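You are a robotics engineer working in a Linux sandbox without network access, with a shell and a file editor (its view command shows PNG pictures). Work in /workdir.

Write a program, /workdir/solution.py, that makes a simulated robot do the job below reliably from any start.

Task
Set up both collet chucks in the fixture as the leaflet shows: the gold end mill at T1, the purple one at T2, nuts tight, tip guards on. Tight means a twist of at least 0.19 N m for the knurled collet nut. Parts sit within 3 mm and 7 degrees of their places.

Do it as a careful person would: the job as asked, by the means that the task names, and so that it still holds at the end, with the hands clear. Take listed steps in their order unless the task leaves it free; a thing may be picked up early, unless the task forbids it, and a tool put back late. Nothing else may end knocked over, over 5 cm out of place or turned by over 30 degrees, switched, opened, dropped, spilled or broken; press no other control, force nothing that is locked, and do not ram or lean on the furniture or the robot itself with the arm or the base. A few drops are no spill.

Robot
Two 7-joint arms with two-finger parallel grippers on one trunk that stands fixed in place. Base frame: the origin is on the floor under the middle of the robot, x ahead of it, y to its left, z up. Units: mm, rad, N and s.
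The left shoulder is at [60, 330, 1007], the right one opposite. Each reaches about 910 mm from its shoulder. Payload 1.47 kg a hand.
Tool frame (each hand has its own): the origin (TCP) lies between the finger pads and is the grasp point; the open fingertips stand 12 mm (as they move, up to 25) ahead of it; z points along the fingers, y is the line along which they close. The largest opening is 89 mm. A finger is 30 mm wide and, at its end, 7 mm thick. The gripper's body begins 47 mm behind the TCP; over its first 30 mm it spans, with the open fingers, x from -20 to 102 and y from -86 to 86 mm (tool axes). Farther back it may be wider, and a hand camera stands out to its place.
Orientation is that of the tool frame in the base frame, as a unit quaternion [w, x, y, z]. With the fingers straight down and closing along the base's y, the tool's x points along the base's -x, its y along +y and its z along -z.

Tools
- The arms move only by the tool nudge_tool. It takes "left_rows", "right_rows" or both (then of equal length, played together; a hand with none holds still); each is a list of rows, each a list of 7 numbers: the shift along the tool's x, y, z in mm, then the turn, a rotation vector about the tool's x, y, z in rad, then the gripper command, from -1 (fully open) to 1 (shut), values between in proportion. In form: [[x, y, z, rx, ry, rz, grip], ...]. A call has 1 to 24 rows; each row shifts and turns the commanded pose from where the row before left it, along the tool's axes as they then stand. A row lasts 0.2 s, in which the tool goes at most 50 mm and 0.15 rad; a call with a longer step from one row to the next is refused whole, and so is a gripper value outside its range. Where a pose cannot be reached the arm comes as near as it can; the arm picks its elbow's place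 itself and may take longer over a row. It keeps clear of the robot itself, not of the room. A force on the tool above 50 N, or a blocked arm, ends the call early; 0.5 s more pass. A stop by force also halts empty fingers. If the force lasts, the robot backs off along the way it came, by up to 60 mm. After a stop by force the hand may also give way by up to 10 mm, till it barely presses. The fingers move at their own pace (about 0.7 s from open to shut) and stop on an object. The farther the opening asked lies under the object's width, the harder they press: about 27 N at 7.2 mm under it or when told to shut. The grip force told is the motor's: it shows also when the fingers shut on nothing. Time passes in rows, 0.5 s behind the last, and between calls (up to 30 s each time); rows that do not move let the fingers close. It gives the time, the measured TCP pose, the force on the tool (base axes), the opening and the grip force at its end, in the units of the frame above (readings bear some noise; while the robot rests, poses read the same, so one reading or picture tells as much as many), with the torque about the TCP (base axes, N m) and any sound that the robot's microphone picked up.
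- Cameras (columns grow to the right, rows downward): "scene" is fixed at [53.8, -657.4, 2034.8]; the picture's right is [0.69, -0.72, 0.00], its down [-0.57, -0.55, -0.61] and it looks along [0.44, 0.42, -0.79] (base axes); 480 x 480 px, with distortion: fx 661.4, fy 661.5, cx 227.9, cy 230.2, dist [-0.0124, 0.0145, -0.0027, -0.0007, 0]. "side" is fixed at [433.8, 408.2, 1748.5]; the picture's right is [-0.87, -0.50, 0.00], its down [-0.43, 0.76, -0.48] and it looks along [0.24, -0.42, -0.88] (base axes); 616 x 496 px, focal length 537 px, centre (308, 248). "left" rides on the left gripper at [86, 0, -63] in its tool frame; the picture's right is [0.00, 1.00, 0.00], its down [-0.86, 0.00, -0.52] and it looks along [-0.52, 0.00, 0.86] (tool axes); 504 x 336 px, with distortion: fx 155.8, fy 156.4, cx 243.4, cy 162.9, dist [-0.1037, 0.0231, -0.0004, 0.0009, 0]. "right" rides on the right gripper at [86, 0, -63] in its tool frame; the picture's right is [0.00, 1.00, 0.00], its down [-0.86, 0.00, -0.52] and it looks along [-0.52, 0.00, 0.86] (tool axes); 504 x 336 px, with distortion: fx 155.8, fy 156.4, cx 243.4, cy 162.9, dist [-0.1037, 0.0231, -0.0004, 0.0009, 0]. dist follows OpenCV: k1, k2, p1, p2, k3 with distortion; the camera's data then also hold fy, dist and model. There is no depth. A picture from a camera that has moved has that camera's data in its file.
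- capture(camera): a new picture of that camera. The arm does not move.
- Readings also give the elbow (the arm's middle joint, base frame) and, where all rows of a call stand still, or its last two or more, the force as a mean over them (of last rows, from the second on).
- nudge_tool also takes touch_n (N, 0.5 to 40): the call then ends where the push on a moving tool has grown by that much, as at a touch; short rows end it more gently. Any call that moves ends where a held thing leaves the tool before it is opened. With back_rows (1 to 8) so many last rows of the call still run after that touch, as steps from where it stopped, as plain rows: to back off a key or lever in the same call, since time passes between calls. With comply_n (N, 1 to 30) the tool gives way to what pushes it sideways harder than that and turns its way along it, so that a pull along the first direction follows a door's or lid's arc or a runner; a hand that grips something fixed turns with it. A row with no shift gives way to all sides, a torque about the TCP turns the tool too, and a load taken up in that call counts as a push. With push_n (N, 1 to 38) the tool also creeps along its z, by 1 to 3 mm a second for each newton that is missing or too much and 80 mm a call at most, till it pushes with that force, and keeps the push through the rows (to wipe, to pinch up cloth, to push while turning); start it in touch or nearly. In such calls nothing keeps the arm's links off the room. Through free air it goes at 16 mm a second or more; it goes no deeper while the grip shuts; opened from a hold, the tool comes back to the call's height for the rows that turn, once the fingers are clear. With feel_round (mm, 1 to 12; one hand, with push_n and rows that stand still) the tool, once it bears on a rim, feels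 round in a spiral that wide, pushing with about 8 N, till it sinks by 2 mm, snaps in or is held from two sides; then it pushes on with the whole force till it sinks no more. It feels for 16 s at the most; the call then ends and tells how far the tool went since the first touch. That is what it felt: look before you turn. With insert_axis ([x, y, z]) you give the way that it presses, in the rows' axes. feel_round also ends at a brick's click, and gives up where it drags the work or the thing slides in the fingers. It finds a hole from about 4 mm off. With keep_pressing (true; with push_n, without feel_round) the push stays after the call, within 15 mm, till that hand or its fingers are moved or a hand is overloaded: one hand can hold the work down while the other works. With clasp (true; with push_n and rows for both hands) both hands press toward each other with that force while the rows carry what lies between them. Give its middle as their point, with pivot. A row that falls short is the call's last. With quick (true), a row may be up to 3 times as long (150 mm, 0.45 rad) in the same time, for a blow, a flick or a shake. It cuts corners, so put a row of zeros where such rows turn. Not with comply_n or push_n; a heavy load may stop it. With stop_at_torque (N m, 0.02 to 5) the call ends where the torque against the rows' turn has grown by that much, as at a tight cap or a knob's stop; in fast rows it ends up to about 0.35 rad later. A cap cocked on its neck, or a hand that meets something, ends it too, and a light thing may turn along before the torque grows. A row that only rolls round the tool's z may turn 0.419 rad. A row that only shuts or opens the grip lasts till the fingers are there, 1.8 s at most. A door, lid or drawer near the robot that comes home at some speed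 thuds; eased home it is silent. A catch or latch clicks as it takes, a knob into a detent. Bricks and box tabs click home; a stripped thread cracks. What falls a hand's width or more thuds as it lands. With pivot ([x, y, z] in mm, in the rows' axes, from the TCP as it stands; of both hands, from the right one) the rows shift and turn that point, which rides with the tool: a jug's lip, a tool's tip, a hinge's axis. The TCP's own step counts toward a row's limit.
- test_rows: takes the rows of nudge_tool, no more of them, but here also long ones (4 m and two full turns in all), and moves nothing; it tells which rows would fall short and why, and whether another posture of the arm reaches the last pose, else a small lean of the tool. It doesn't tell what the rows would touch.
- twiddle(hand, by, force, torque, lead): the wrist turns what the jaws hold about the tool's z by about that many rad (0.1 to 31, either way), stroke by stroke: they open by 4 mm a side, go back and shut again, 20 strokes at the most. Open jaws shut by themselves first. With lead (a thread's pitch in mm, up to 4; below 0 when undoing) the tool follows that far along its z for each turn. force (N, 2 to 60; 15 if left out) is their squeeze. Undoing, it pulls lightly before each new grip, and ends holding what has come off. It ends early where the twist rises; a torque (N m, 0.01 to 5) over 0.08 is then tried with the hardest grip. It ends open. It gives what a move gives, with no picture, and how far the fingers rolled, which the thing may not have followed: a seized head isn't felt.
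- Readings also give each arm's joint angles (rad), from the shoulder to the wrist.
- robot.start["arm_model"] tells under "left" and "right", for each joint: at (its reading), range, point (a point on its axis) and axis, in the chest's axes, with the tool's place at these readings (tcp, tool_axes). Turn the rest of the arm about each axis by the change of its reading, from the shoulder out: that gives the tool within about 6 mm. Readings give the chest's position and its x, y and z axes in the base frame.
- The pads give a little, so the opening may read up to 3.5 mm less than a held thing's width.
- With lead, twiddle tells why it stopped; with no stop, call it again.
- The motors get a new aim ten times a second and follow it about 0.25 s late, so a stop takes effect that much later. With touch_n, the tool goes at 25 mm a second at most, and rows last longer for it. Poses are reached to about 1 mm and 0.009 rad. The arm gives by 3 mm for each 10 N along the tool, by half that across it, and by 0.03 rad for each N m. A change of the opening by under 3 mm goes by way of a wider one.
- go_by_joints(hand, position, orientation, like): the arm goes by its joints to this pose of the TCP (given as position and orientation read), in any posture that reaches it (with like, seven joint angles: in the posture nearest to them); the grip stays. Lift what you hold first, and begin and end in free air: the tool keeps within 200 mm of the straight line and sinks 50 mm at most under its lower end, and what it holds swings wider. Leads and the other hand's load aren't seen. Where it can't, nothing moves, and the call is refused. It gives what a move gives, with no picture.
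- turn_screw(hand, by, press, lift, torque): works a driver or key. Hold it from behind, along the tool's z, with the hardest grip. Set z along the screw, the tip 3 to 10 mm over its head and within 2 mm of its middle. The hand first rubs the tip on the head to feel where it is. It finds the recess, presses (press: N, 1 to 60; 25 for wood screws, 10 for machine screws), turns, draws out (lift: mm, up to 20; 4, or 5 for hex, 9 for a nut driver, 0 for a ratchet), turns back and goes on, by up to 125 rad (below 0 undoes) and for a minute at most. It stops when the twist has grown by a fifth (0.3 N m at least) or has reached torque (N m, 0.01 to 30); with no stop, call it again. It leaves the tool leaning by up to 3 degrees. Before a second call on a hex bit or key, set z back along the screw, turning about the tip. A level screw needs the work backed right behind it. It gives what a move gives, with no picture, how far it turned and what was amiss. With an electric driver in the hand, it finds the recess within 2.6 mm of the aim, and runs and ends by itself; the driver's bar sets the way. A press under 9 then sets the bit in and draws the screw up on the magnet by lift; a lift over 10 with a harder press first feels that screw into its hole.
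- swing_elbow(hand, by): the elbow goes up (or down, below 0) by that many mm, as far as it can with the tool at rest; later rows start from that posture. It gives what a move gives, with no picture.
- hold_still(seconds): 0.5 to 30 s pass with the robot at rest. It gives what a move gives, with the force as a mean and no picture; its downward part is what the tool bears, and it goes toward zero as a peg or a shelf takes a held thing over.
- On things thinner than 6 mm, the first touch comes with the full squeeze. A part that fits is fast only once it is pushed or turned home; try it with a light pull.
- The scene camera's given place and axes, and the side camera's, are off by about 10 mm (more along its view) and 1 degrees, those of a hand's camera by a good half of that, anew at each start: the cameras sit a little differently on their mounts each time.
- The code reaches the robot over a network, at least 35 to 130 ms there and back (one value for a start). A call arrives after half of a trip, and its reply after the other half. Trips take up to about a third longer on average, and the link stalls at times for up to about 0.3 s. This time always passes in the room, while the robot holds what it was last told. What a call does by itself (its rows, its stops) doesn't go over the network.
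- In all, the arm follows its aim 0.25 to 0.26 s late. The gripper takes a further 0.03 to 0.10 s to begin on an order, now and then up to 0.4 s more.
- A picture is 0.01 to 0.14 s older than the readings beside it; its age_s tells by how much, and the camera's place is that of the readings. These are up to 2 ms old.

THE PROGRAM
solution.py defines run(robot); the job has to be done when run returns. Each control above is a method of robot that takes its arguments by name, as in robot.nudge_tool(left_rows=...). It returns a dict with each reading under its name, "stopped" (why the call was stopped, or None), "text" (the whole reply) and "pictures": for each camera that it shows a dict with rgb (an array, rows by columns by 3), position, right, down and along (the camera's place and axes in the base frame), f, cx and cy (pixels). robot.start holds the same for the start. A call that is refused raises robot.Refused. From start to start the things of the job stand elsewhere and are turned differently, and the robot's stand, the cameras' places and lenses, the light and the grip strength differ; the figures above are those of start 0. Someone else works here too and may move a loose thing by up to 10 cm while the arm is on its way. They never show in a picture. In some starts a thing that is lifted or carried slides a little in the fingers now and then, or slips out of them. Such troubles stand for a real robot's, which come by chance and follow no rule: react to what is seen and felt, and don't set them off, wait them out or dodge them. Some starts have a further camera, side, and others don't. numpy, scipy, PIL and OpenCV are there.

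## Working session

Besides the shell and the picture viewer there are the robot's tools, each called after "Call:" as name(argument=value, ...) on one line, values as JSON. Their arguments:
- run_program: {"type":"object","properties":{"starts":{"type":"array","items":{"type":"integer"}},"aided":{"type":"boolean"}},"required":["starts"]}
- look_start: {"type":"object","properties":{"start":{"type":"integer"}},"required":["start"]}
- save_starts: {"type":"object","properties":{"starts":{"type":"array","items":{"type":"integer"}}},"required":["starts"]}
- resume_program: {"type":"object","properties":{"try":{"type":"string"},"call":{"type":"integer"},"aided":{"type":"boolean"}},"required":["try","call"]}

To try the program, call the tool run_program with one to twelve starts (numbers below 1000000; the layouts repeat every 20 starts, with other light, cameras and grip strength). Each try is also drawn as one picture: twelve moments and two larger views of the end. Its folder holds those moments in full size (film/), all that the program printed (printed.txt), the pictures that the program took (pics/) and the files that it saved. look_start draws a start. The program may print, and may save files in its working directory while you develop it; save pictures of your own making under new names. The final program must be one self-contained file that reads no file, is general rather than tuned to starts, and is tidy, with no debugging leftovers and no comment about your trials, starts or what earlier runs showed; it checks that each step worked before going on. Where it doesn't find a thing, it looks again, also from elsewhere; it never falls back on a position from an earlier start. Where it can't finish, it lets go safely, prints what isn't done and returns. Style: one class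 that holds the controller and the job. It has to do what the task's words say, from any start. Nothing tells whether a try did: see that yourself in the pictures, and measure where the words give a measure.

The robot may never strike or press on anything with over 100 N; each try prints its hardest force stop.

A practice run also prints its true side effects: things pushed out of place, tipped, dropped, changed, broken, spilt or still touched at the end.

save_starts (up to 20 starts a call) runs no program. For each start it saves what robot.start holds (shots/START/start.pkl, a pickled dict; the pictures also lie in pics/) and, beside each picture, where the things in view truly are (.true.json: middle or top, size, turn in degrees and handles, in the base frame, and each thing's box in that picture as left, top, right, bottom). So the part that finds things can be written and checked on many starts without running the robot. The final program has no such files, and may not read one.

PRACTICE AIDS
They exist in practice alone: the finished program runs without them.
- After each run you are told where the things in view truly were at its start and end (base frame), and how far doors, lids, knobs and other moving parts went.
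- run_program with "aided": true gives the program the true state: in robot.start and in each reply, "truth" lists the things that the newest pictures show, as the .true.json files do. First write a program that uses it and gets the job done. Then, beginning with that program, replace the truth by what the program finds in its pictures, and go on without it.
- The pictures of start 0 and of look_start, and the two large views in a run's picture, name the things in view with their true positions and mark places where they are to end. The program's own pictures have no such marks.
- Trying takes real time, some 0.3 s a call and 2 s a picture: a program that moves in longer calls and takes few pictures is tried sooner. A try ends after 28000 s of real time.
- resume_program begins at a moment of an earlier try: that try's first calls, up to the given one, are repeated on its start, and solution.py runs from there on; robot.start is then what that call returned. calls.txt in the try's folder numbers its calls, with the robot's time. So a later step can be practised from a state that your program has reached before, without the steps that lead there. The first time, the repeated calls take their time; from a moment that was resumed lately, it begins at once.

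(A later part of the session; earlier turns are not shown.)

```bash
cd /workdir; ls; wc -l sol.py solution.py; diff sol.py solution.py | head -300
```

```text
__pycache__
aid.py
brief.py
core.py
cover.py
crop.py
dev.py
dev_solution.py
e1.py
e2.py
e3.py
e4.py
e5.py
e6.py
ed.py
fitlib.py
geo.py
harness.py
ik.py
keystat.py
line.sh
mont.py
off.py
old
pics
runs
sheet.py
shots
sol.py
solution.py
start0
t1.py
t10.py
t11.py
t12.py
t13.py
t14.py
t15.py
t16.py
t17.py
t18.py
t19.py
t2.py
t20.py
t21.py
t22.py
t23.py
t24.py
t25.py
t26.py
t3.py
t4.py
t5.py
t6.py
t7.py
t8.py
t9.py
v
vis.py
  1402 sol.py
  1357 solution.py
  2759 total
136d135
<     faces, standoff: the heights of two flat faces by which it can be moved, and how far from its axis the pads then stay.
142,143c141,142
<     usual = {'rests': [(90, figures['radius'])], 'faces': (0, figures['height']), 'standoff': 0}
<     return Record(name=name, shape=solid(*body, *crown), crown=solid(*crown), **{**usual, **figures})
---
>     figures.setdefault('rests', [(90, figures['radius'])])
>     return Record(name=name, shape=solid(*body, *crown), crown=solid(*crown), **figures)
169,182d167
< def stand_kind(name, colour, size, holds, holes, proof):
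<     """Describes a stand by its half length, half width and height, and its two holes by their x, radius and floor."""
<     (length, width, height), (x, radius, floor) = size, holes
< 
<     def block(margin, *levels):
<         return box((-length - margin, length + margin), (-width - margin, width + margin), levels)
< 
<     top = solid((block(4, 0, height), 'hole', 0), (block(-3, height), 'seen', 0),
<                 *[disc(height + 0.1, radius, 1, x=place) for place in (-x, x)])
<     return Record(name=name, colour=colour, height=height, holds=holds, places=((-x, 0, floor), (x, 0, floor)), proof=proof,
<                   blocks=[(0, 0, length, width, 0, height)], shape=solid((block(0, 0, height), colour, 0)), top=top,
<                   spots=box(np.linspace(-0.8, 0.8, 5) * length, np.linspace(-0.6, 0.6, 3) * width, [height]))
< 
< 
186c171
<                   side_grips=[(49, 85), (34, 108), (28.5, 41)], faces=(66, 84), standoff=32.5,
---
>                   side_grips=[(49, 85), (34, 108), (28.5, 41)],
211,212c196,201
< CHUCK_STAND = stand_kind('chuck stand', 'dark', (85, 38, 74), (CHUCK,), (45, 19, 8), 0.46)
< MILL_STAND = stand_kind('end mill stand', 'white', (55, 25, 30), MILLS, (28, 8, 6), 0.24)
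---
> CHUCK_STAND = Record(
>     name='chuck stand', colour='dark', height=74, holds=(CHUCK,), places=((-45, 0, 8), (45, 0, 8)), proof=0.46,
>     blocks=[(0, 0, 85, 38, 0, 74)], shape=solid((box((-85, 85), (-38, 38), (0, 74)), 'dark', 0)))
> MILL_STAND = Record(
>     name='end mill stand', colour='white', height=30, holds=MILLS, places=((-28, 0, 6), (28, 0, 6)), proof=0.24,
>     blocks=[(0, 0, 55, 25, 0, 30)], shape=solid((box((-55, 55), (-25, 25), (0, 30)), 'white', 0)))
326,329d314
<     def ground(self, base):
<         """The height of what a part rests on: the top of a stand, or the table if there is none."""
<         return self.table + (base.kind.height if base else 0)
< 
360,363c345
<         """All that stands on the table, as columns: x, y, heading, half length, half width, rounding, top.
< 
<         A part can be left out, and with it the stand that it lies on.
<         """
---
>         """All that stands on the table, as columns: x, y, heading, half length, half width, rounding, top."""
365,366c347
<                    for thing in self.furniture if not without or thing is not without.base
<                    for x, y, *size, top in thing.kind.blocks]
---
>                    for thing in self.furniture for x, y, *size, top in thing.kind.blocks]
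437c418
<         view = Record(arm=arm, camera=frame(picture['position'], u @ vt), matrix=matrix, base=None,
---
>         view = Record(arm=arm, camera=frame(picture['position'], u @ vt), matrix=matrix,
515,516c496
<             if thing is not view.base:
<                 self.paint(view, thing.kind.shape, thing.pose, covered)
---
>             self.paint(view, thing.kind.shape, thing.pose, covered)
519,531d498
<     def based_on(self, view, stand):
<         """A view in which the top of a stand, if one is given, passes for the table: it is green wherever it is bare."""
<         if stand is None:
<             return view
<         pieces = self.paint(view, stand.kind.top, stand.pose, np.zeros(view.open.shape, np.uint8))
<         top, tones = pieces == COLOURS.index('seen') + 1, np.log(view.rgb + 10)
<         view = Record(**{**vars(view), 'base': stand, 'open': view.open * (top | (pieces == 0))})
<         if top.any():
<             bare = top * (1 - soft(np.abs(tones - np.median(tones[top], axis=0)).max(2), 0.25, 0.15))
<             view.rgb = np.float32(view.rgb + bare[..., None] * (TABLE_GREEN - view.rgb))
<         self.read_colours(view)
<         return view
< 
795c762
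<         earlier = [part for part in self.loose if part.support == 'table' and not part.base]
---
>         earlier = [part for part in self.loose if part.support == 'table']
810,811d776
<             for stand, kind in itertools.product(self.furniture[1:], kinds):
<                 sightings += self.on_top(views, kind, stand, known) if kind in stand.kind.holds else []
865,871c830
<         return Record(kind=kind, support='stand', base=None, **vars(found))
< 
<     def on_top(self, views, kind, stand, known):
<         """Clear sightings of a kind of part that has fallen onto the top of a stand."""
<         views = [self.based_on(view, stand) for view in self.best_views(views, apply(stand.pose, UP * stand.kind.height))]
<         sightings = [self.on_table(views, kind, point, known) for point in apply(stand.pose, stand.kind.spots)]
<         return [sighting for sighting in sightings if self.convincing(sighting, 0.35)]
---
>         return Record(kind=kind, support='stand', **vars(found))
875c834
<         spot = frame((*point[:2], self.ground(views[0].base)))
---
>         spot = frame((*point[:2], self.table))
887c846
<         return Record(kind=kind, support='table', base=views[0].base, **vars(max(fits, key=lambda found: found.score)))
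---
>         return Record(kind=kind, support='table', **vars(max(fits, key=lambda found: found.score)))
942c901
<         views = [self.based_on(view, part.base) for view in self.look_round(point)]
---
>         views = self.look_round(point)
946c905
<             views.append(self.based_on(self.look_from(self.middle(found), direction), part.base))
---
>             views.append(self.look_from(self.middle(found), direction))
968c927
<         kind, views = part.kind, [self.based_on(self.look(), part.base)]
---
>         kind, views = part.kind, [self.look()]
1032,1034c991,992
<     def over_ground(self, pose, gap, part):
<         """How high the hand's lowest point is over what a part rests on."""
<         return apply(pose, self.hand_points(gap))[:, 2].min() - self.ground(part.base)
---
>     def over_table(self, pose, gap):
>         return apply(pose, self.hand_points(gap))[:, 2].min() - self.table
1044,1045c1002
<             height = max(self.pad_height(55, width) + 2, kind.height - grip)
<             point = frame((*self.middle(part)[:2], self.ground(part.base) + height))
---
>             point = frame((*self.middle(part)[:2], self.table + max(self.pad_height(55, width) + 2, kind.height - grip)))
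1061c1018
<             rise = max(-self.over_ground(pose, width, part), 0) / rolled[2, 2]
---
>             rise = max(-self.over_table(pose, width), 0) / rolled[2, 2]
1072,1075c1029,1030
<         """Ways to hold a part that lies by two flat faces, to move it away from what it has rolled against."""
<         kind, axis = part.kind, part.pose[:3, 2]
<         width, middle = np.ptp(kind.faces), apply(part.pose, UP * np.mean(kind.faces))
<         along = frame(middle) @ spin(heading(axis), -np.degrees(np.arcsin(axis[2])))
---
>         """Ways to hold a part that lies by its two ends, to move it away from what it has rolled against."""
>         width, middle = part.kind.height, self.middle(part)
1077,1078c1032,1033
<             pose = along @ tool_at((0, 0, 0), turn, tilt) @ frame((aside, 0, -kind.standoff))
<             pose = lift(max(-self.over_ground(pose, width, part), 0)) @ pose
---
>             pose = tool_at(middle, heading(part.pose[:3, 2]) + turn, tilt) @ frame((aside, 0, 0))
>             pose = lift(max(-self.over_table(pose, width), 0)) @ pose
1080,1081c1035,1036
<             if abs(x) < FINGER_HALF_WIDTH - 2 and z - kind.standoff < self.finger_geometry(width)[0] - 2:
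<                 yield Record(pose=pose, gap=width, cost=3 + width / kind.radius + abs(x) / 6, fits=False)
---
>             if width < OPEN - 13 and abs(x) < FINGER_HALF_WIDTH - 2 and z < self.finger_geometry(width)[0] - 2:
>                 yield Record(pose=pose, gap=width, cost=3 + width / part.kind.radius + abs(x) / 6, fits=False)
1131c1086
<             lying = self.lying_at(frame(self.ground(part.base) * UP), kind, 180)
---
>             lying = self.lying_at(frame(self.table * UP), kind, 180)
1133c1088
<         origin = frame((*apply(lying, UP * kind.height / 2)[:2], self.ground(part.base))) @ spin(heading(lying[:3, 2]))
---
>         origin = frame((*apply(lying, UP * kind.height / 2)[:2], self.table)) @ spin(heading(lying[:3, 2]))
1167c1122
<         skims = self.over_ground(grasp, plan.gap, part) < 1
---
>         skims = self.over_table(grasp, plan.gap) < 1
1172,1173c1127,1128
<             touched = self.touch(lift(-5) @ grasp, 3, stride=1)
<             level = self.over_ground(self.pose(), self.gap(), part) if touched else 0
---
>             self.touch(lift(-5) @ grasp, 3, stride=1)
>             level = self.over_table(self.pose(), self.gap())
1180c1135
<         part.hold[1, 3] -= apply(part.hold, UP * np.mean(part.kind.faces))[1]
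---
>         part.hold[1, 3] -= apply(part.hold, UP * part.kind.height / 2)[1]
1251c1206
<             part.support, part.base = 'table', None
---
>             part.support = 'table'
1263c1218
<         part.pose, part.support, part.base = seat, None, None
---
>         part.pose, part.support = seat, None
```

```bash
cd /workdir; sed -n 1,470p sol.py
```

```text
"""Sets up the two collet chucks in their fixture, in the order of the leaflet.

The hand cameras are calibrated on the fixture's socket rims, and things are found by fitting coloured
models to the pictures. Each part is lowered by touch and then looked at from two sides. Lengths are in
mm and angles in degrees; a pose is a 4 x 4 matrix, and a thing's pose is that of its foot.
"""
import itertools
from contextlib import suppress
from functools import partial
from types import SimpleNamespace as Record

import cv2
import numpy as np
from scipy.optimize import least_squares
from scipy.spatial.transform import Rotation

UP = np.array([0.0, 0.0, 1.0])
OPEN = 89.0
PAD = 10.0
FINGER_HALF_WIDTH = 15.0
CAMERA = np.array([86.0, 0.0, -63.0])
LONGEST_STRETCH = 638.0
SOCKET_SPACING = 120.0
FAINTEST = 0.13
TABLE_GREEN = np.array([100.0, 135.0, 115.0])
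COLOURS = ('yellow', 'blue', 'gold', 'purple', 'yellow ring', 'blue ring',
           'steel', 'hole', 'dark', 'white', 'bright', 'paper', 'seen')
X, Y, Z, ROLL, PITCH, YAW = range(6)


def frame(position=(0, 0, 0), rotation=np.eye(3)):
    pose = np.eye(4)
    pose[:3, :3], pose[:3, 3] = rotation, position
    return pose


def spin(degrees, lean=0.0):
    """A turn about z, after which z leans towards the new x."""
    return frame(rotation=Rotation.from_euler('ZY', [degrees, lean], degrees=True).as_matrix())


def lift(height):
    return frame(height * UP)


def apply(pose, points):
    return points @ pose[:3, :3].T + pose[:3, 3]


def wrap(degrees):
    return (degrees + 180) % 360 - 180


def heading(vector):
    return np.degrees(np.arctan2(vector[1], vector[0]))


def step_between(a, b):
    """Shift and rotation vector from pose a to pose b, in the axes of a."""
    step = np.linalg.inv(a) @ b
    return np.r_[step[:3, 3], Rotation.from_matrix(step[:3, :3]).as_rotvec()]


def stepped(pose, step):
    return pose @ frame(step[:3], Rotation.from_rotvec(step[3:]).as_matrix())


def line(start, end, stride, turn=0.14):
    """Poses along the straight way from start to end, at most a stride and a turn (rad) apart."""
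    shift, rotation = end[:3, 3] - start[:3, 3], step_between(start, end)[3:]
    count = int(max(1, np.ceil(np.linalg.norm(shift) / stride), np.ceil(np.linalg.norm(rotation) / turn)))
    return [frame(shift * part) @ stepped(start, np.r_[0, 0, 0, rotation * part]) for part in np.arange(1, count + 1) / count]


def arc(start, centre, degrees, stride, sink=0.0):
    """Poses that swing the start round the upright through a centre, sinking on the way."""
    count = int(np.ceil(abs(degrees) / stride))
    return [frame(centre - UP * sink * part) @ spin(degrees * part) @ frame(-centre) @ start
            for part in np.arange(1, count + 1) / count]


def tool_at(point, azimuth, tilt):
    """Tool pose with the pads at a point; the fingers point down, tilted towards the azimuth."""
    return frame(point) @ spin(azimuth, -tilt) @ np.diag([1, -1, -1, 1]) @ lift(-PAD)


def azimuth_of(tool):
    return heading(tool[:3, 1]) + 90


def soft(value, edge, width):
    return np.clip((value - edge) / width + 0.5, 0, 1)


def hull_of(mask):
    """The convex hull of a mask without its specks, as a mask."""
    hull = np.zeros(mask.shape, np.uint8)
    points = cv2.findNonZero(cv2.erode(mask.astype(np.uint8), np.ones((5, 5), np.uint8)))
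    return hull if points is None else cv2.fillConvexPoly(hull, cv2.convexHull(points), 1)


def ring(radius, height, angles=np.arange(20) * np.pi / 10):
    return np.c_[radius * np.cos(angles), radius * np.sin(angles), np.full(len(angles), height, float)]


def box(x, y, z):
    return np.array(list(itertools.product(x, y, z)), float)


def cone(low, high, low_radius, high_radius, colour, x=0.0):
    return np.vstack([ring(low_radius, low), ring(high_radius, high)]) + (x, 0, 0), colour, 0


def disc(height, radius, facing, colour='hole', x=0.0):
    return ring(radius, height) + (x, 0, 0), colour, facing


def solid(*pieces):
    """A shape of convex pieces, each with its points, its colour and the way along z that it faces, if any."""
    ends = np.cumsum([0] + [len(points) for points, _, _ in pieces])
    return Record(points=np.vstack([points for points, _, _ in pieces]),
                  levels=np.array([points[:, 2].mean() for points, _, _ in pieces]),
                  pieces=[(slice(a, b), COLOURS.index(colour) + 1, facing)
                          for a, b, (_, colour, facing) in zip(ends, ends[1:], pieces)])


def lies(pose):
    return abs(pose[2, 2]) < 0.7


def part_kind(name, body, crown, **figures):
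    """Describes a part by its pieces, of which the crown still shows when it is fitted, and by these figures:

    width, grip: the fingers' opening on it and the pads' height over its foot.
    side_grips: such openings and places for when it lies. The first one serves to fit it, the others only to move it.
    faces, standoff: the heights of two flat faces by which it can be moved, and how far from its axis the pads then stay.
    rests: the ways in which it can lie, the level one first, each as its tilt and the height of its middle.
    seat: its foot's height over the socket's rim when it is fitted.
    entry, entered: the heights over the seat where it meets its mate and where it is surely in or on it.
    proof: how well the crown must match a picture to show that it is fitted.
    """
    usual = {'rests': [(90, figures['radius'])], 'faces': (0, figures['height']), 'standoff': 0}
    return Record(name=name, shape=solid(*body, *crown), crown=solid(*crown), **{**usual, **figures})


def collet(colour, bore):
    return part_kind(colour + ' collet',
                     [disc(0, bore, -1), cone(0, 14, 11.7, 12.3, 'steel'), cone(14, 18, 12.4, 12.4, colour + ' ring'),
                      cone(18, 27, 12.4, 12.7, 'steel')],
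                     [cone(27, 33, 12.7, 12.9, 'steel'), cone(33, 36, 10, 9, colour + ' ring'), disc(36, bore, 1)],
                     height=36, radius=13, rests=[(90, 12.5)], width=25.5, grip=36,
                     side_grips=[(25.5, 34), (25.5, 18), (25.5, 3)], seat=26, entry=26, entered=18, proof=0.42)


def end_mill(coating, height, radius):
    return part_kind(coating + ' end mill', [cone(0, height - 24.5, radius, radius, 'steel')],
                     [cone(height - 24.5, height, radius - 0.4, radius - 0.4, coating)],
                     height=height, radius=radius, width=2 * radius, grip=height - 2,
                     side_grips=[(2 * radius, place) for place in (height - 14, height / 2, 14)],
                     seat=26, entry=36, entered=24, proof=0.45)


def guard(colour, radius, seat):
    return part_kind(colour + ' tip guard', [disc(0, radius - 3, -1)], [cone(0, 25, radius, radius, colour)],
                     height=25, radius=radius, width=2 * radius, grip=27, side_grips=[(2 * radius, 18), (2 * radius, 6)],
                     seat=seat, entry=22, entered=15, proof=0.66)


def stand_kind(name, colour, size, holds, holes, proof):
    """Describes a stand by its half length, half width and height, and its two holes by their x, radius and floor."""
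    (length, width, height), (x, radius, floor) = size, holes

    def block(margin, *levels):
        return box((-length - margin, length + margin), (-width - margin, width + margin), levels)

    top = solid((block(4, 0, height), 'hole', 0), (block(-3, height), 'seen', 0),
                *[disc(height + 0.1, radius, 1, x=place) for place in (-x, x)])
    return Record(name=name, colour=colour, height=height, holds=holds, places=((-x, 0, floor), (x, 0, floor)), proof=proof,
                  blocks=[(0, 0, length, width, 0, height)], shape=solid((block(0, 0, height), colour, 0)), top=top,
                  spots=box(np.linspace(-0.8, 0.8, 5) * length, np.linspace(-0.6, 0.6, 3) * width, [height]))


CHUCK = part_kind('chuck', [cone(0, 15, 5.5, 4, 'dark'), cone(15, 66, 9, 16, 'steel'), cone(66, 84, 25, 25, 'dark'),
                            cone(84, 104, 17.5, 17.5, 'steel')], [cone(104, 118, 17, 17, 'steel'), disc(118, 13.9, 1, 'steel')],
                  height=118, radius=25, rests=[(90, 24.5), (73, 22)], width=34, grip=108,
                  side_grips=[(49, 85), (34, 108), (28.5, 41)], faces=(66, 84), standoff=32.5,
                  seat=-66, entry=74, entered=20, proof=0.65)
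CHUCK.crown = solid(cone(104, 118, 17, 17, 'bright'), disc(118, 13.9, 1, 'steel'))  # Upright, the thread catches the light.
NUT = part_kind('nut', [disc(0, 17.5, -1, 'steel')],
                [cone(0, 16, 22.5, 22.5, 'dark'), cone(16, 22, 22.5, 17.5, 'dark'), disc(22, 11, 1)],
                height=22, radius=22.5, width=44, grip=21, side_grips=[(44, 12)],
                seat=46, entry=48, entered=5, proof=0.58)
COLLETS = collet('yellow', 5.3), collet('blue', 6.3)
MILLS = end_mill('gold', 66, 5), end_mill('purple', 73, 6)
GUARDS = guard('yellow', 8.5, 70), guard('blue', 9.5, 77)
PARTS = (CHUCK, CHUCK, NUT, NUT, *COLLETS, *MILLS, *GUARDS)
NUT_PITCH, NUT_TURNS, NUT_TWIST, LEAST_TWIST = 1.5, 3, 0.32, 0.24

# Blocks are the obstacles that a furnishing makes: x, y, half length, half width, rounding, top.
FIXTURE = Record(
    name='fixture', height=84, blocks=[(0, 0, 110, 45, 0, 15), (-60, 0, 0, 0, 33, 84), (60, 0, 0, 0, 33, 84)],
    shape=solid((box((-110, 110), (-45, 45), (0, 14)), 'blue ring', 0), *[
        piece for x in (-60, 60) for piece in (cone(14, 83, 32, 32, 'blue ring', x), cone(83, 84, 32, 32, 'white', x),
                                               disc(84, 17.6, 1, 'steel', x))]))
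LABEL = solid(cone(25, 50, 32, 32, 'yellow'))
LEAFLET = Record(
    name='leaflet', colour='white', height=100, holds=(), places=(), proof=1,
    blocks=[(0, y / 2, 210, 95 - y / 2, 0, min(2 * y + 30, 265)) for y in range(0, 135, 15)],
    shape=solid(*[(np.array([(x + end, y, z) for end in (0, 70) for y, z in ((-95, 0), (39, 265), (95, 0))], float), 'paper', 0)
                  for x in range(-210, 210, 70)]))
CHUCK_STAND = stand_kind('chuck stand', 'dark', (85, 38, 74), (CHUCK,), (45, 19, 8), 0.46)
MILL_STAND = stand_kind('end mill stand', 'white', (55, 25, 30), MILLS, (28, 8, 6), 0.24)


class Setback(Exception):
    """A step did not work."""


class ChuckSetter:
    def __init__(self, robot):
        self.robot = robot
        self.state = robot.start
        self.arms = [Record(name=name, side=side, opening=OPEN, parked=False, mount=np.zeros(6), balance=np.ones(3), fixture=None,
                            shoulder=np.add(robot.start['chest position'], robot.start['arm_model'][name]['point'][0]))
                     for name, side in (('left', 1), ('right', -1))]
        self.furniture = []
        self.loose = []
        self.fitted = []
        self.load = None
        self.surveyed = False
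        self.troubles = Setback, robot.Refused

    # ------------------------------------------------------------------ motion

    def reading(self, name):
        return np.array(self.state[self.arm.name + '_' + name])

    def pose(self):
        w, x, y, z = self.reading('orientation')
        return frame(self.reading('position'), Rotation.from_quat([x, y, z, w]).as_matrix())

    def gap(self):
        return float(self.reading('finger_gap'))

    def rows(self, poses):
        grip = 1 - 2 * self.arm.opening / OPEN
        return [[*map(float, step_between(a, b)), grip] for a, b in zip([self.arm.aim, *poses], poses)]

    def play(self, poses, trust=0.4, **options):
        """Runs through the poses and keeps track of the commanded one. Returns why it stopped, if it did."""
        rows, self.arm.parked = self.rows(poses), False
        for first in range(0, len(rows), 24):
            self.state = self.robot.nudge_tool(**{self.arm.name + '_rows': rows[first:first + 24]}, **options)
            if self.state['stopped']:
                self.arm.aim = self.pose()
                return self.state['stopped']
        self.arm.aim = stepped(poses[-1], trust * step_between(poses[-1], self.pose()))
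        return None

    def path(self, waypoints, stride):
        legs = [(start, end) for start, end in zip([self.arm.aim, *waypoints], waypoints) if not np.allclose(start, end)]
        return [pose for start, end in legs for pose in line(start, end, stride)] + [waypoints[-1]]

    def go(self, *waypoints, stride=40.0, trust=0.6, **options):
        """A move that nothing should stop. A small miss at its end is made good once."""
        for tolerated in (20, 0):
            stopped = self.play(self.path(waypoints, stride), trust, **options)
            miss = np.linalg.norm(step_between(waypoints[-1], self.pose()) * (1, 1, 1, 100, 100, 100))
            if miss < 6 and not stopped:
                return
            self.arm.aim, waypoints = self.pose(), waypoints[-1:]
            if stopped or miss > tolerated:
                raise Setback(stopped or 'the arm fell short')

    def touch(self, end, force, stride=2.5):
        """Creeps towards a pose until the hand meets that force."""
        stopped = self.play(line(self.arm.aim, end, stride), trust=0, touch_n=force)
        self.check_load()
        return stopped

    def set_opening(self, opening):
        self.arm.opening = float(min(opening, OPEN))
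        self.play([self.arm.aim], trust=0)

    def home_pose(self):
        return tool_at(self.arm.shoulder + (400, 0, -10), 0, 20)

    def go_by_joints(self, pose, wrist=0.9):
        """Goes to a pose in the plain posture: elbow up, camera on the far side of the hand, the wrist bent by about so much."""
        x, y, z, w = map(float, Rotation.from_matrix(pose[:3, :3]).as_quat())
        like = [-self.arm.side * float(np.radians(self.bearing(pose[:3, 3]))), 0, 0, 2.3, 0, wrist, 0]
        self.state = self.robot.go_by_joints(hand=self.arm.name, position=pose[:3, 3].tolist(), orientation=[w, x, y, z],
                                             like=like)
        self.arm.aim, self.arm.parked = self.pose(), False

    def go_home(self):
        self.go_by_joints(self.home_pose())
        self.arm.parked = True

    def park(self):
        if not self.arm.parked:
            self.bend_wrist(self.home_pose())
            self.play(self.path(self.route(self.home_pose()), 45))
            self.go_home()

    def use(self, arm):
        """Makes an arm the working one, in an untwisted posture and with the other out of its way."""
        joints = self.reading('joint angles')
        if arm is not self.arm or abs(joints[2]) > 0.9 or abs(joints[4]) > 1.4:
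            self.park()
        self.arm = arm

    def use_nearest(self, point):
        self.use(min(self.arms, key=lambda arm: np.linalg.norm(point - arm.shoulder)))

    def in_reach(self, waypoints):
        return 'fall short' not in self.robot.test_rows(**{self.arm.name + '_rows': self.rows(waypoints)})['text']

    # --------------------------------------------------------------- clearance

    @property
    def table(self):
        return self.arm.fixture[2, 3]

    def ground(self, base):
        """The height of what a part rests on: the top of a stand, or the table if there is none."""
        return self.table + (base.kind.height if base else 0)

    @staticmethod
    def finger_geometry(gap):
        """How far ahead of the TCP the fingertips are at an opening, and the y and z of the outer knuckles."""
        return (np.interp(gap, [0, 45, 70, OPEN], [25, 23, 18, 12]),
                np.interp(gap, [0, 50, OPEN], [55, 75, 86]), np.interp(gap, [0, 50, OPEN], [-43, -55, -73]))

    def hand_points(self, gap):
        """Points on the outline of the gripper, its camera and the wrist, in the tool frame."""
        tip, knuckle_y, knuckle_z = self.finger_geometry(gap)
        fingers = [(x, side * (gap / 2 + y), tip - back) for side in (-1, 1) for x in (-15, -7.5, 0, 7.5, 15)
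                   for y, back in ((0, 0), (7, 0), (7, 8), (13, 15), (13, 28), (14, 42), (22, 55))]
        links = [(x, side * (knuckle_y - inward), knuckle_z + z) for side in (-1, 1) for x in (-10, 10)
                 for inward, z in ((0, 0), (12, 12), (15, -15))]
        body = [(x * half, y, z) for z, half in ((-47, 22), (-70, 28), (-100, 33), (-145, 38))
                for x in (-1, 0, 1) for y in (-52, -26, 0, 26, 52)]
        camera = [(x, y, z) for y in (-14, 0, 14)
                  for x, z in ((95, -57), (108, -76), (73, -72), (84, -64), (88, -95), (55, -100))]
        wrist = [ring(48, z, np.arange(12) * np.pi / 6) for z in (-165, -200, -240, -280)]
        return np.vstack([fingers, links, body, camera, *wrist, box([-56], (-18, 0, 18), (-70, -95, -120)),
                          box([-125], (-45, 0, 45), (-210, -250, -290))])

    def outline(self):
        """Points on the hand as it is now and on what it holds."""
        points = [self.hand_points(self.gap())]
        if self.load:
            kind = self.load.kind
            points += [apply(self.load.hold, ring(kind.radius, z)[::2]) for z in np.linspace(0, kind.height, 4)]
        return np.vstack(points)

    def obstacles(self, without=None):
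        """All that stands on the table, as columns: x, y, heading, half length, half width, rounding, top.

        A part can be left out, and with it the stand that it lies on.
        """
        columns = [(*apply(thing.pose, np.array([x, y, 0]))[:2], heading(thing.pose[:3, 0]), *size, self.table + top)
                   for thing in self.furniture if not without or thing is not without.base
                   for x, y, *size, top in thing.kind.blocks]
        for part in self.loose + self.fitted:
            if part is not without and part is not self.load:
                axis, half, radius = part.pose[:3, 2], part.kind.height / 2, part.kind.radius
                centre, level = part.pose[:3, 3] + axis * half, np.hypot(*axis[:2])
                top = centre[2] + abs(axis[2]) * half + level * radius
                columns.append((*centre[:2], heading(axis), level * half, 0, radius, top))
        return np.array(columns)

    @staticmethod
    def clearance(points, columns):
        x, y, angle, length, width, rounding, top = columns.T[:, :, None]
        cos, sin = np.cos(np.radians(angle)), np.sin(np.radians(angle))
        dx, dy = points[:, 0] - x, points[:, 1] - y
        along, across = np.abs(dx * cos + dy * sin) - length, np.abs(dy * cos - dx * sin) - width
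        beside = np.hypot(np.maximum(along, 0), np.maximum(across, 0)) + np.minimum(np.maximum(along, across), 0) - rounding
        above = points[:, 2] - top
        return np.where((beside > 0) & (above > 0), np.hypot(beside, above), np.maximum(beside, above)).min()

    def headroom(self, poses, points, margin=18.0):
        """How far the poses have to be raised for the points to clear the table and all that is on it."""
        swept, columns = np.vstack([apply(pose, points) for pose in poses]), self.obstacles()
        rise = max(self.table + margin - swept[:, 2].min(), 0)
        while self.clearance(swept + rise * UP, columns) < margin:
            rise += 6
        return rise

    def raised(self, pose, gap=OPEN):
        return lift(self.headroom([pose], self.hand_points(gap))) @ pose

    def route(self, end):
        """Waypoints that lead up, across at the lowest height that clears everything, and down, within the wrist's range."""
        start = self.arm.aim
        corners = [lift(max(start[2, 3], end[2, 3]) - pose[2, 3]) @ pose for pose in (start, end)]
        turn = self.swivel(self.arm, end) - self.swivel(self.arm, start)
        if abs(turn) > 150:
            corners.insert(1, arc(corners[0], corners[0][:3, 3], turn / 2, 180)[0])
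        swept = [pose for a, b in zip([corners[0], *corners], corners) for pose in line(a, b, 12.0, 0.1)]
        return [*(lift(self.headroom(swept, self.outline())) @ corners), end]

    def points_ahead(self, pose):
        return (spin(self.bearing(pose[:3, 3]))[:3, 0] @ pose[:3, 2]) > np.sin(np.radians(50))

    def bend_wrist(self, end):
        """Changes between fingers that point down and ahead, if need be. Rows would twist the wrist as it straightens."""
        ahead = [pose for pose in (self.arm.aim, end) if self.points_ahead(pose)]
        if len(ahead) == 1:
            azimuth = self.bearing(ahead[0][:3, 3])
            point = np.r_[apply(ahead[0], -110 * UP)[:2], self.table + 225]
            stages = [(tool_at(point, azimuth, 22), 0.4), (tool_at(point, azimuth, 70), -0.9)]
            (first, _), second = stages if ahead[0] is end else stages[::-1]
            self.go(*self.route(first), stride=30)
            self.go_by_joints(*second)

    def travel(self, end):
        self.bend_wrist(end)
        self.go(*self.route(end), stride=30 if self.load else 45, trust=0.7)
        self.check_load()

    # ------------------------------------------------------------------ vision

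    def look(self):
        """A picture from the working hand's camera, with its colours balanced on the green table."""
        arm = self.arm
        picture = self.robot.capture(camera=arm.name)['pictures'][arm.name]
        rgb = picture['rgb'].astype(np.float32)
        green = (rgb[..., 1] > 1.12 * rgb[..., 0]) & (rgb[..., 1] > 1.02 * rgb[..., 2]) & (rgb[..., 1] > 40)
        if green.sum() > 3000:
            arm.balance = TABLE_GREEN / np.median(rgb[green], axis=0)
        u, _, vt = np.linalg.svd(np.array([picture['right'], picture['down'], picture['along']], float).T)
        matrix = np.array([[picture['f'], 0, picture['cx']], [0, picture.get('fy', picture['f']), picture['cy']], [0, 0, 1]])
        view = Record(arm=arm, camera=frame(picture['position'], u @ vt), matrix=matrix, base=None,
                      dist=np.array(picture.get('dist', np.zeros(5)), float),
                      rgb=cv2.GaussianBlur(rgb * arm.balance.astype(np.float32), (0, 0), 0.5))
        self.mark_hand(view)
        self.read_colours(view)
        return view

    @staticmethod
    def project(view, points, mount=None):
        """The pixels at which points show. Beyond the picture's corners the lens model is carried on in a straight line."""
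        camera = stepped(view.camera, view.arm.mount if mount is None else mount)
        local = (points - camera[:3, 3]) @ camera[:3, :3]
        flat = local[:, :2] / np.maximum(local[:, 2:], 1.0)
        beyond = np.maximum(np.linalg.norm(flat, axis=1, keepdims=True) / 2, 1)
        x, y = (flat / beyond).T
        k1, k2, p1, p2, k3 = view.dist
        r2 = x * x + y * y
        radial = 1 + r2 * (k1 + r2 * (k2 + r2 * k3))
        bent = np.c_[x * radial + 2 * p1 * x * y + p2 * (r2 + 2 * x * x), y * radial + p1 * (r2 + 2 * y * y) + 2 * p2 * x * y]
        return bent * np.minimum(beyond, 6) * view.matrix.diagonal()[:2] + view.matrix[:2, 2]

    @staticmethod
    def on_level(view, pixels, height):
        """Where the rays through the pixels meet a level."""
        camera = stepped(view.camera, view.arm.mount)
        flat = cv2.undistortPointsIter(np.array(pixels, float).reshape(-1, 1, 2), view.matrix, view.dist, None, None,
                                       (cv2.TERM_CRITERIA_COUNT, 30, 0)).reshape(-1, 2)
        rays = np.c_[flat, np.ones(len(flat))] @ camera[:3, :3].T
        return camera[:3, 3] + rays * ((height - camera[2, 3]) / np.minimum(rays[:, 2:], -1e-3))

    def mark_hand(self, view):
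        """Marks where the hand leaves the picture open."""
        inner = self.gap() / 2
        tip, knuckle_y, knuckle_z = self.finger_geometry(self.gap())
```

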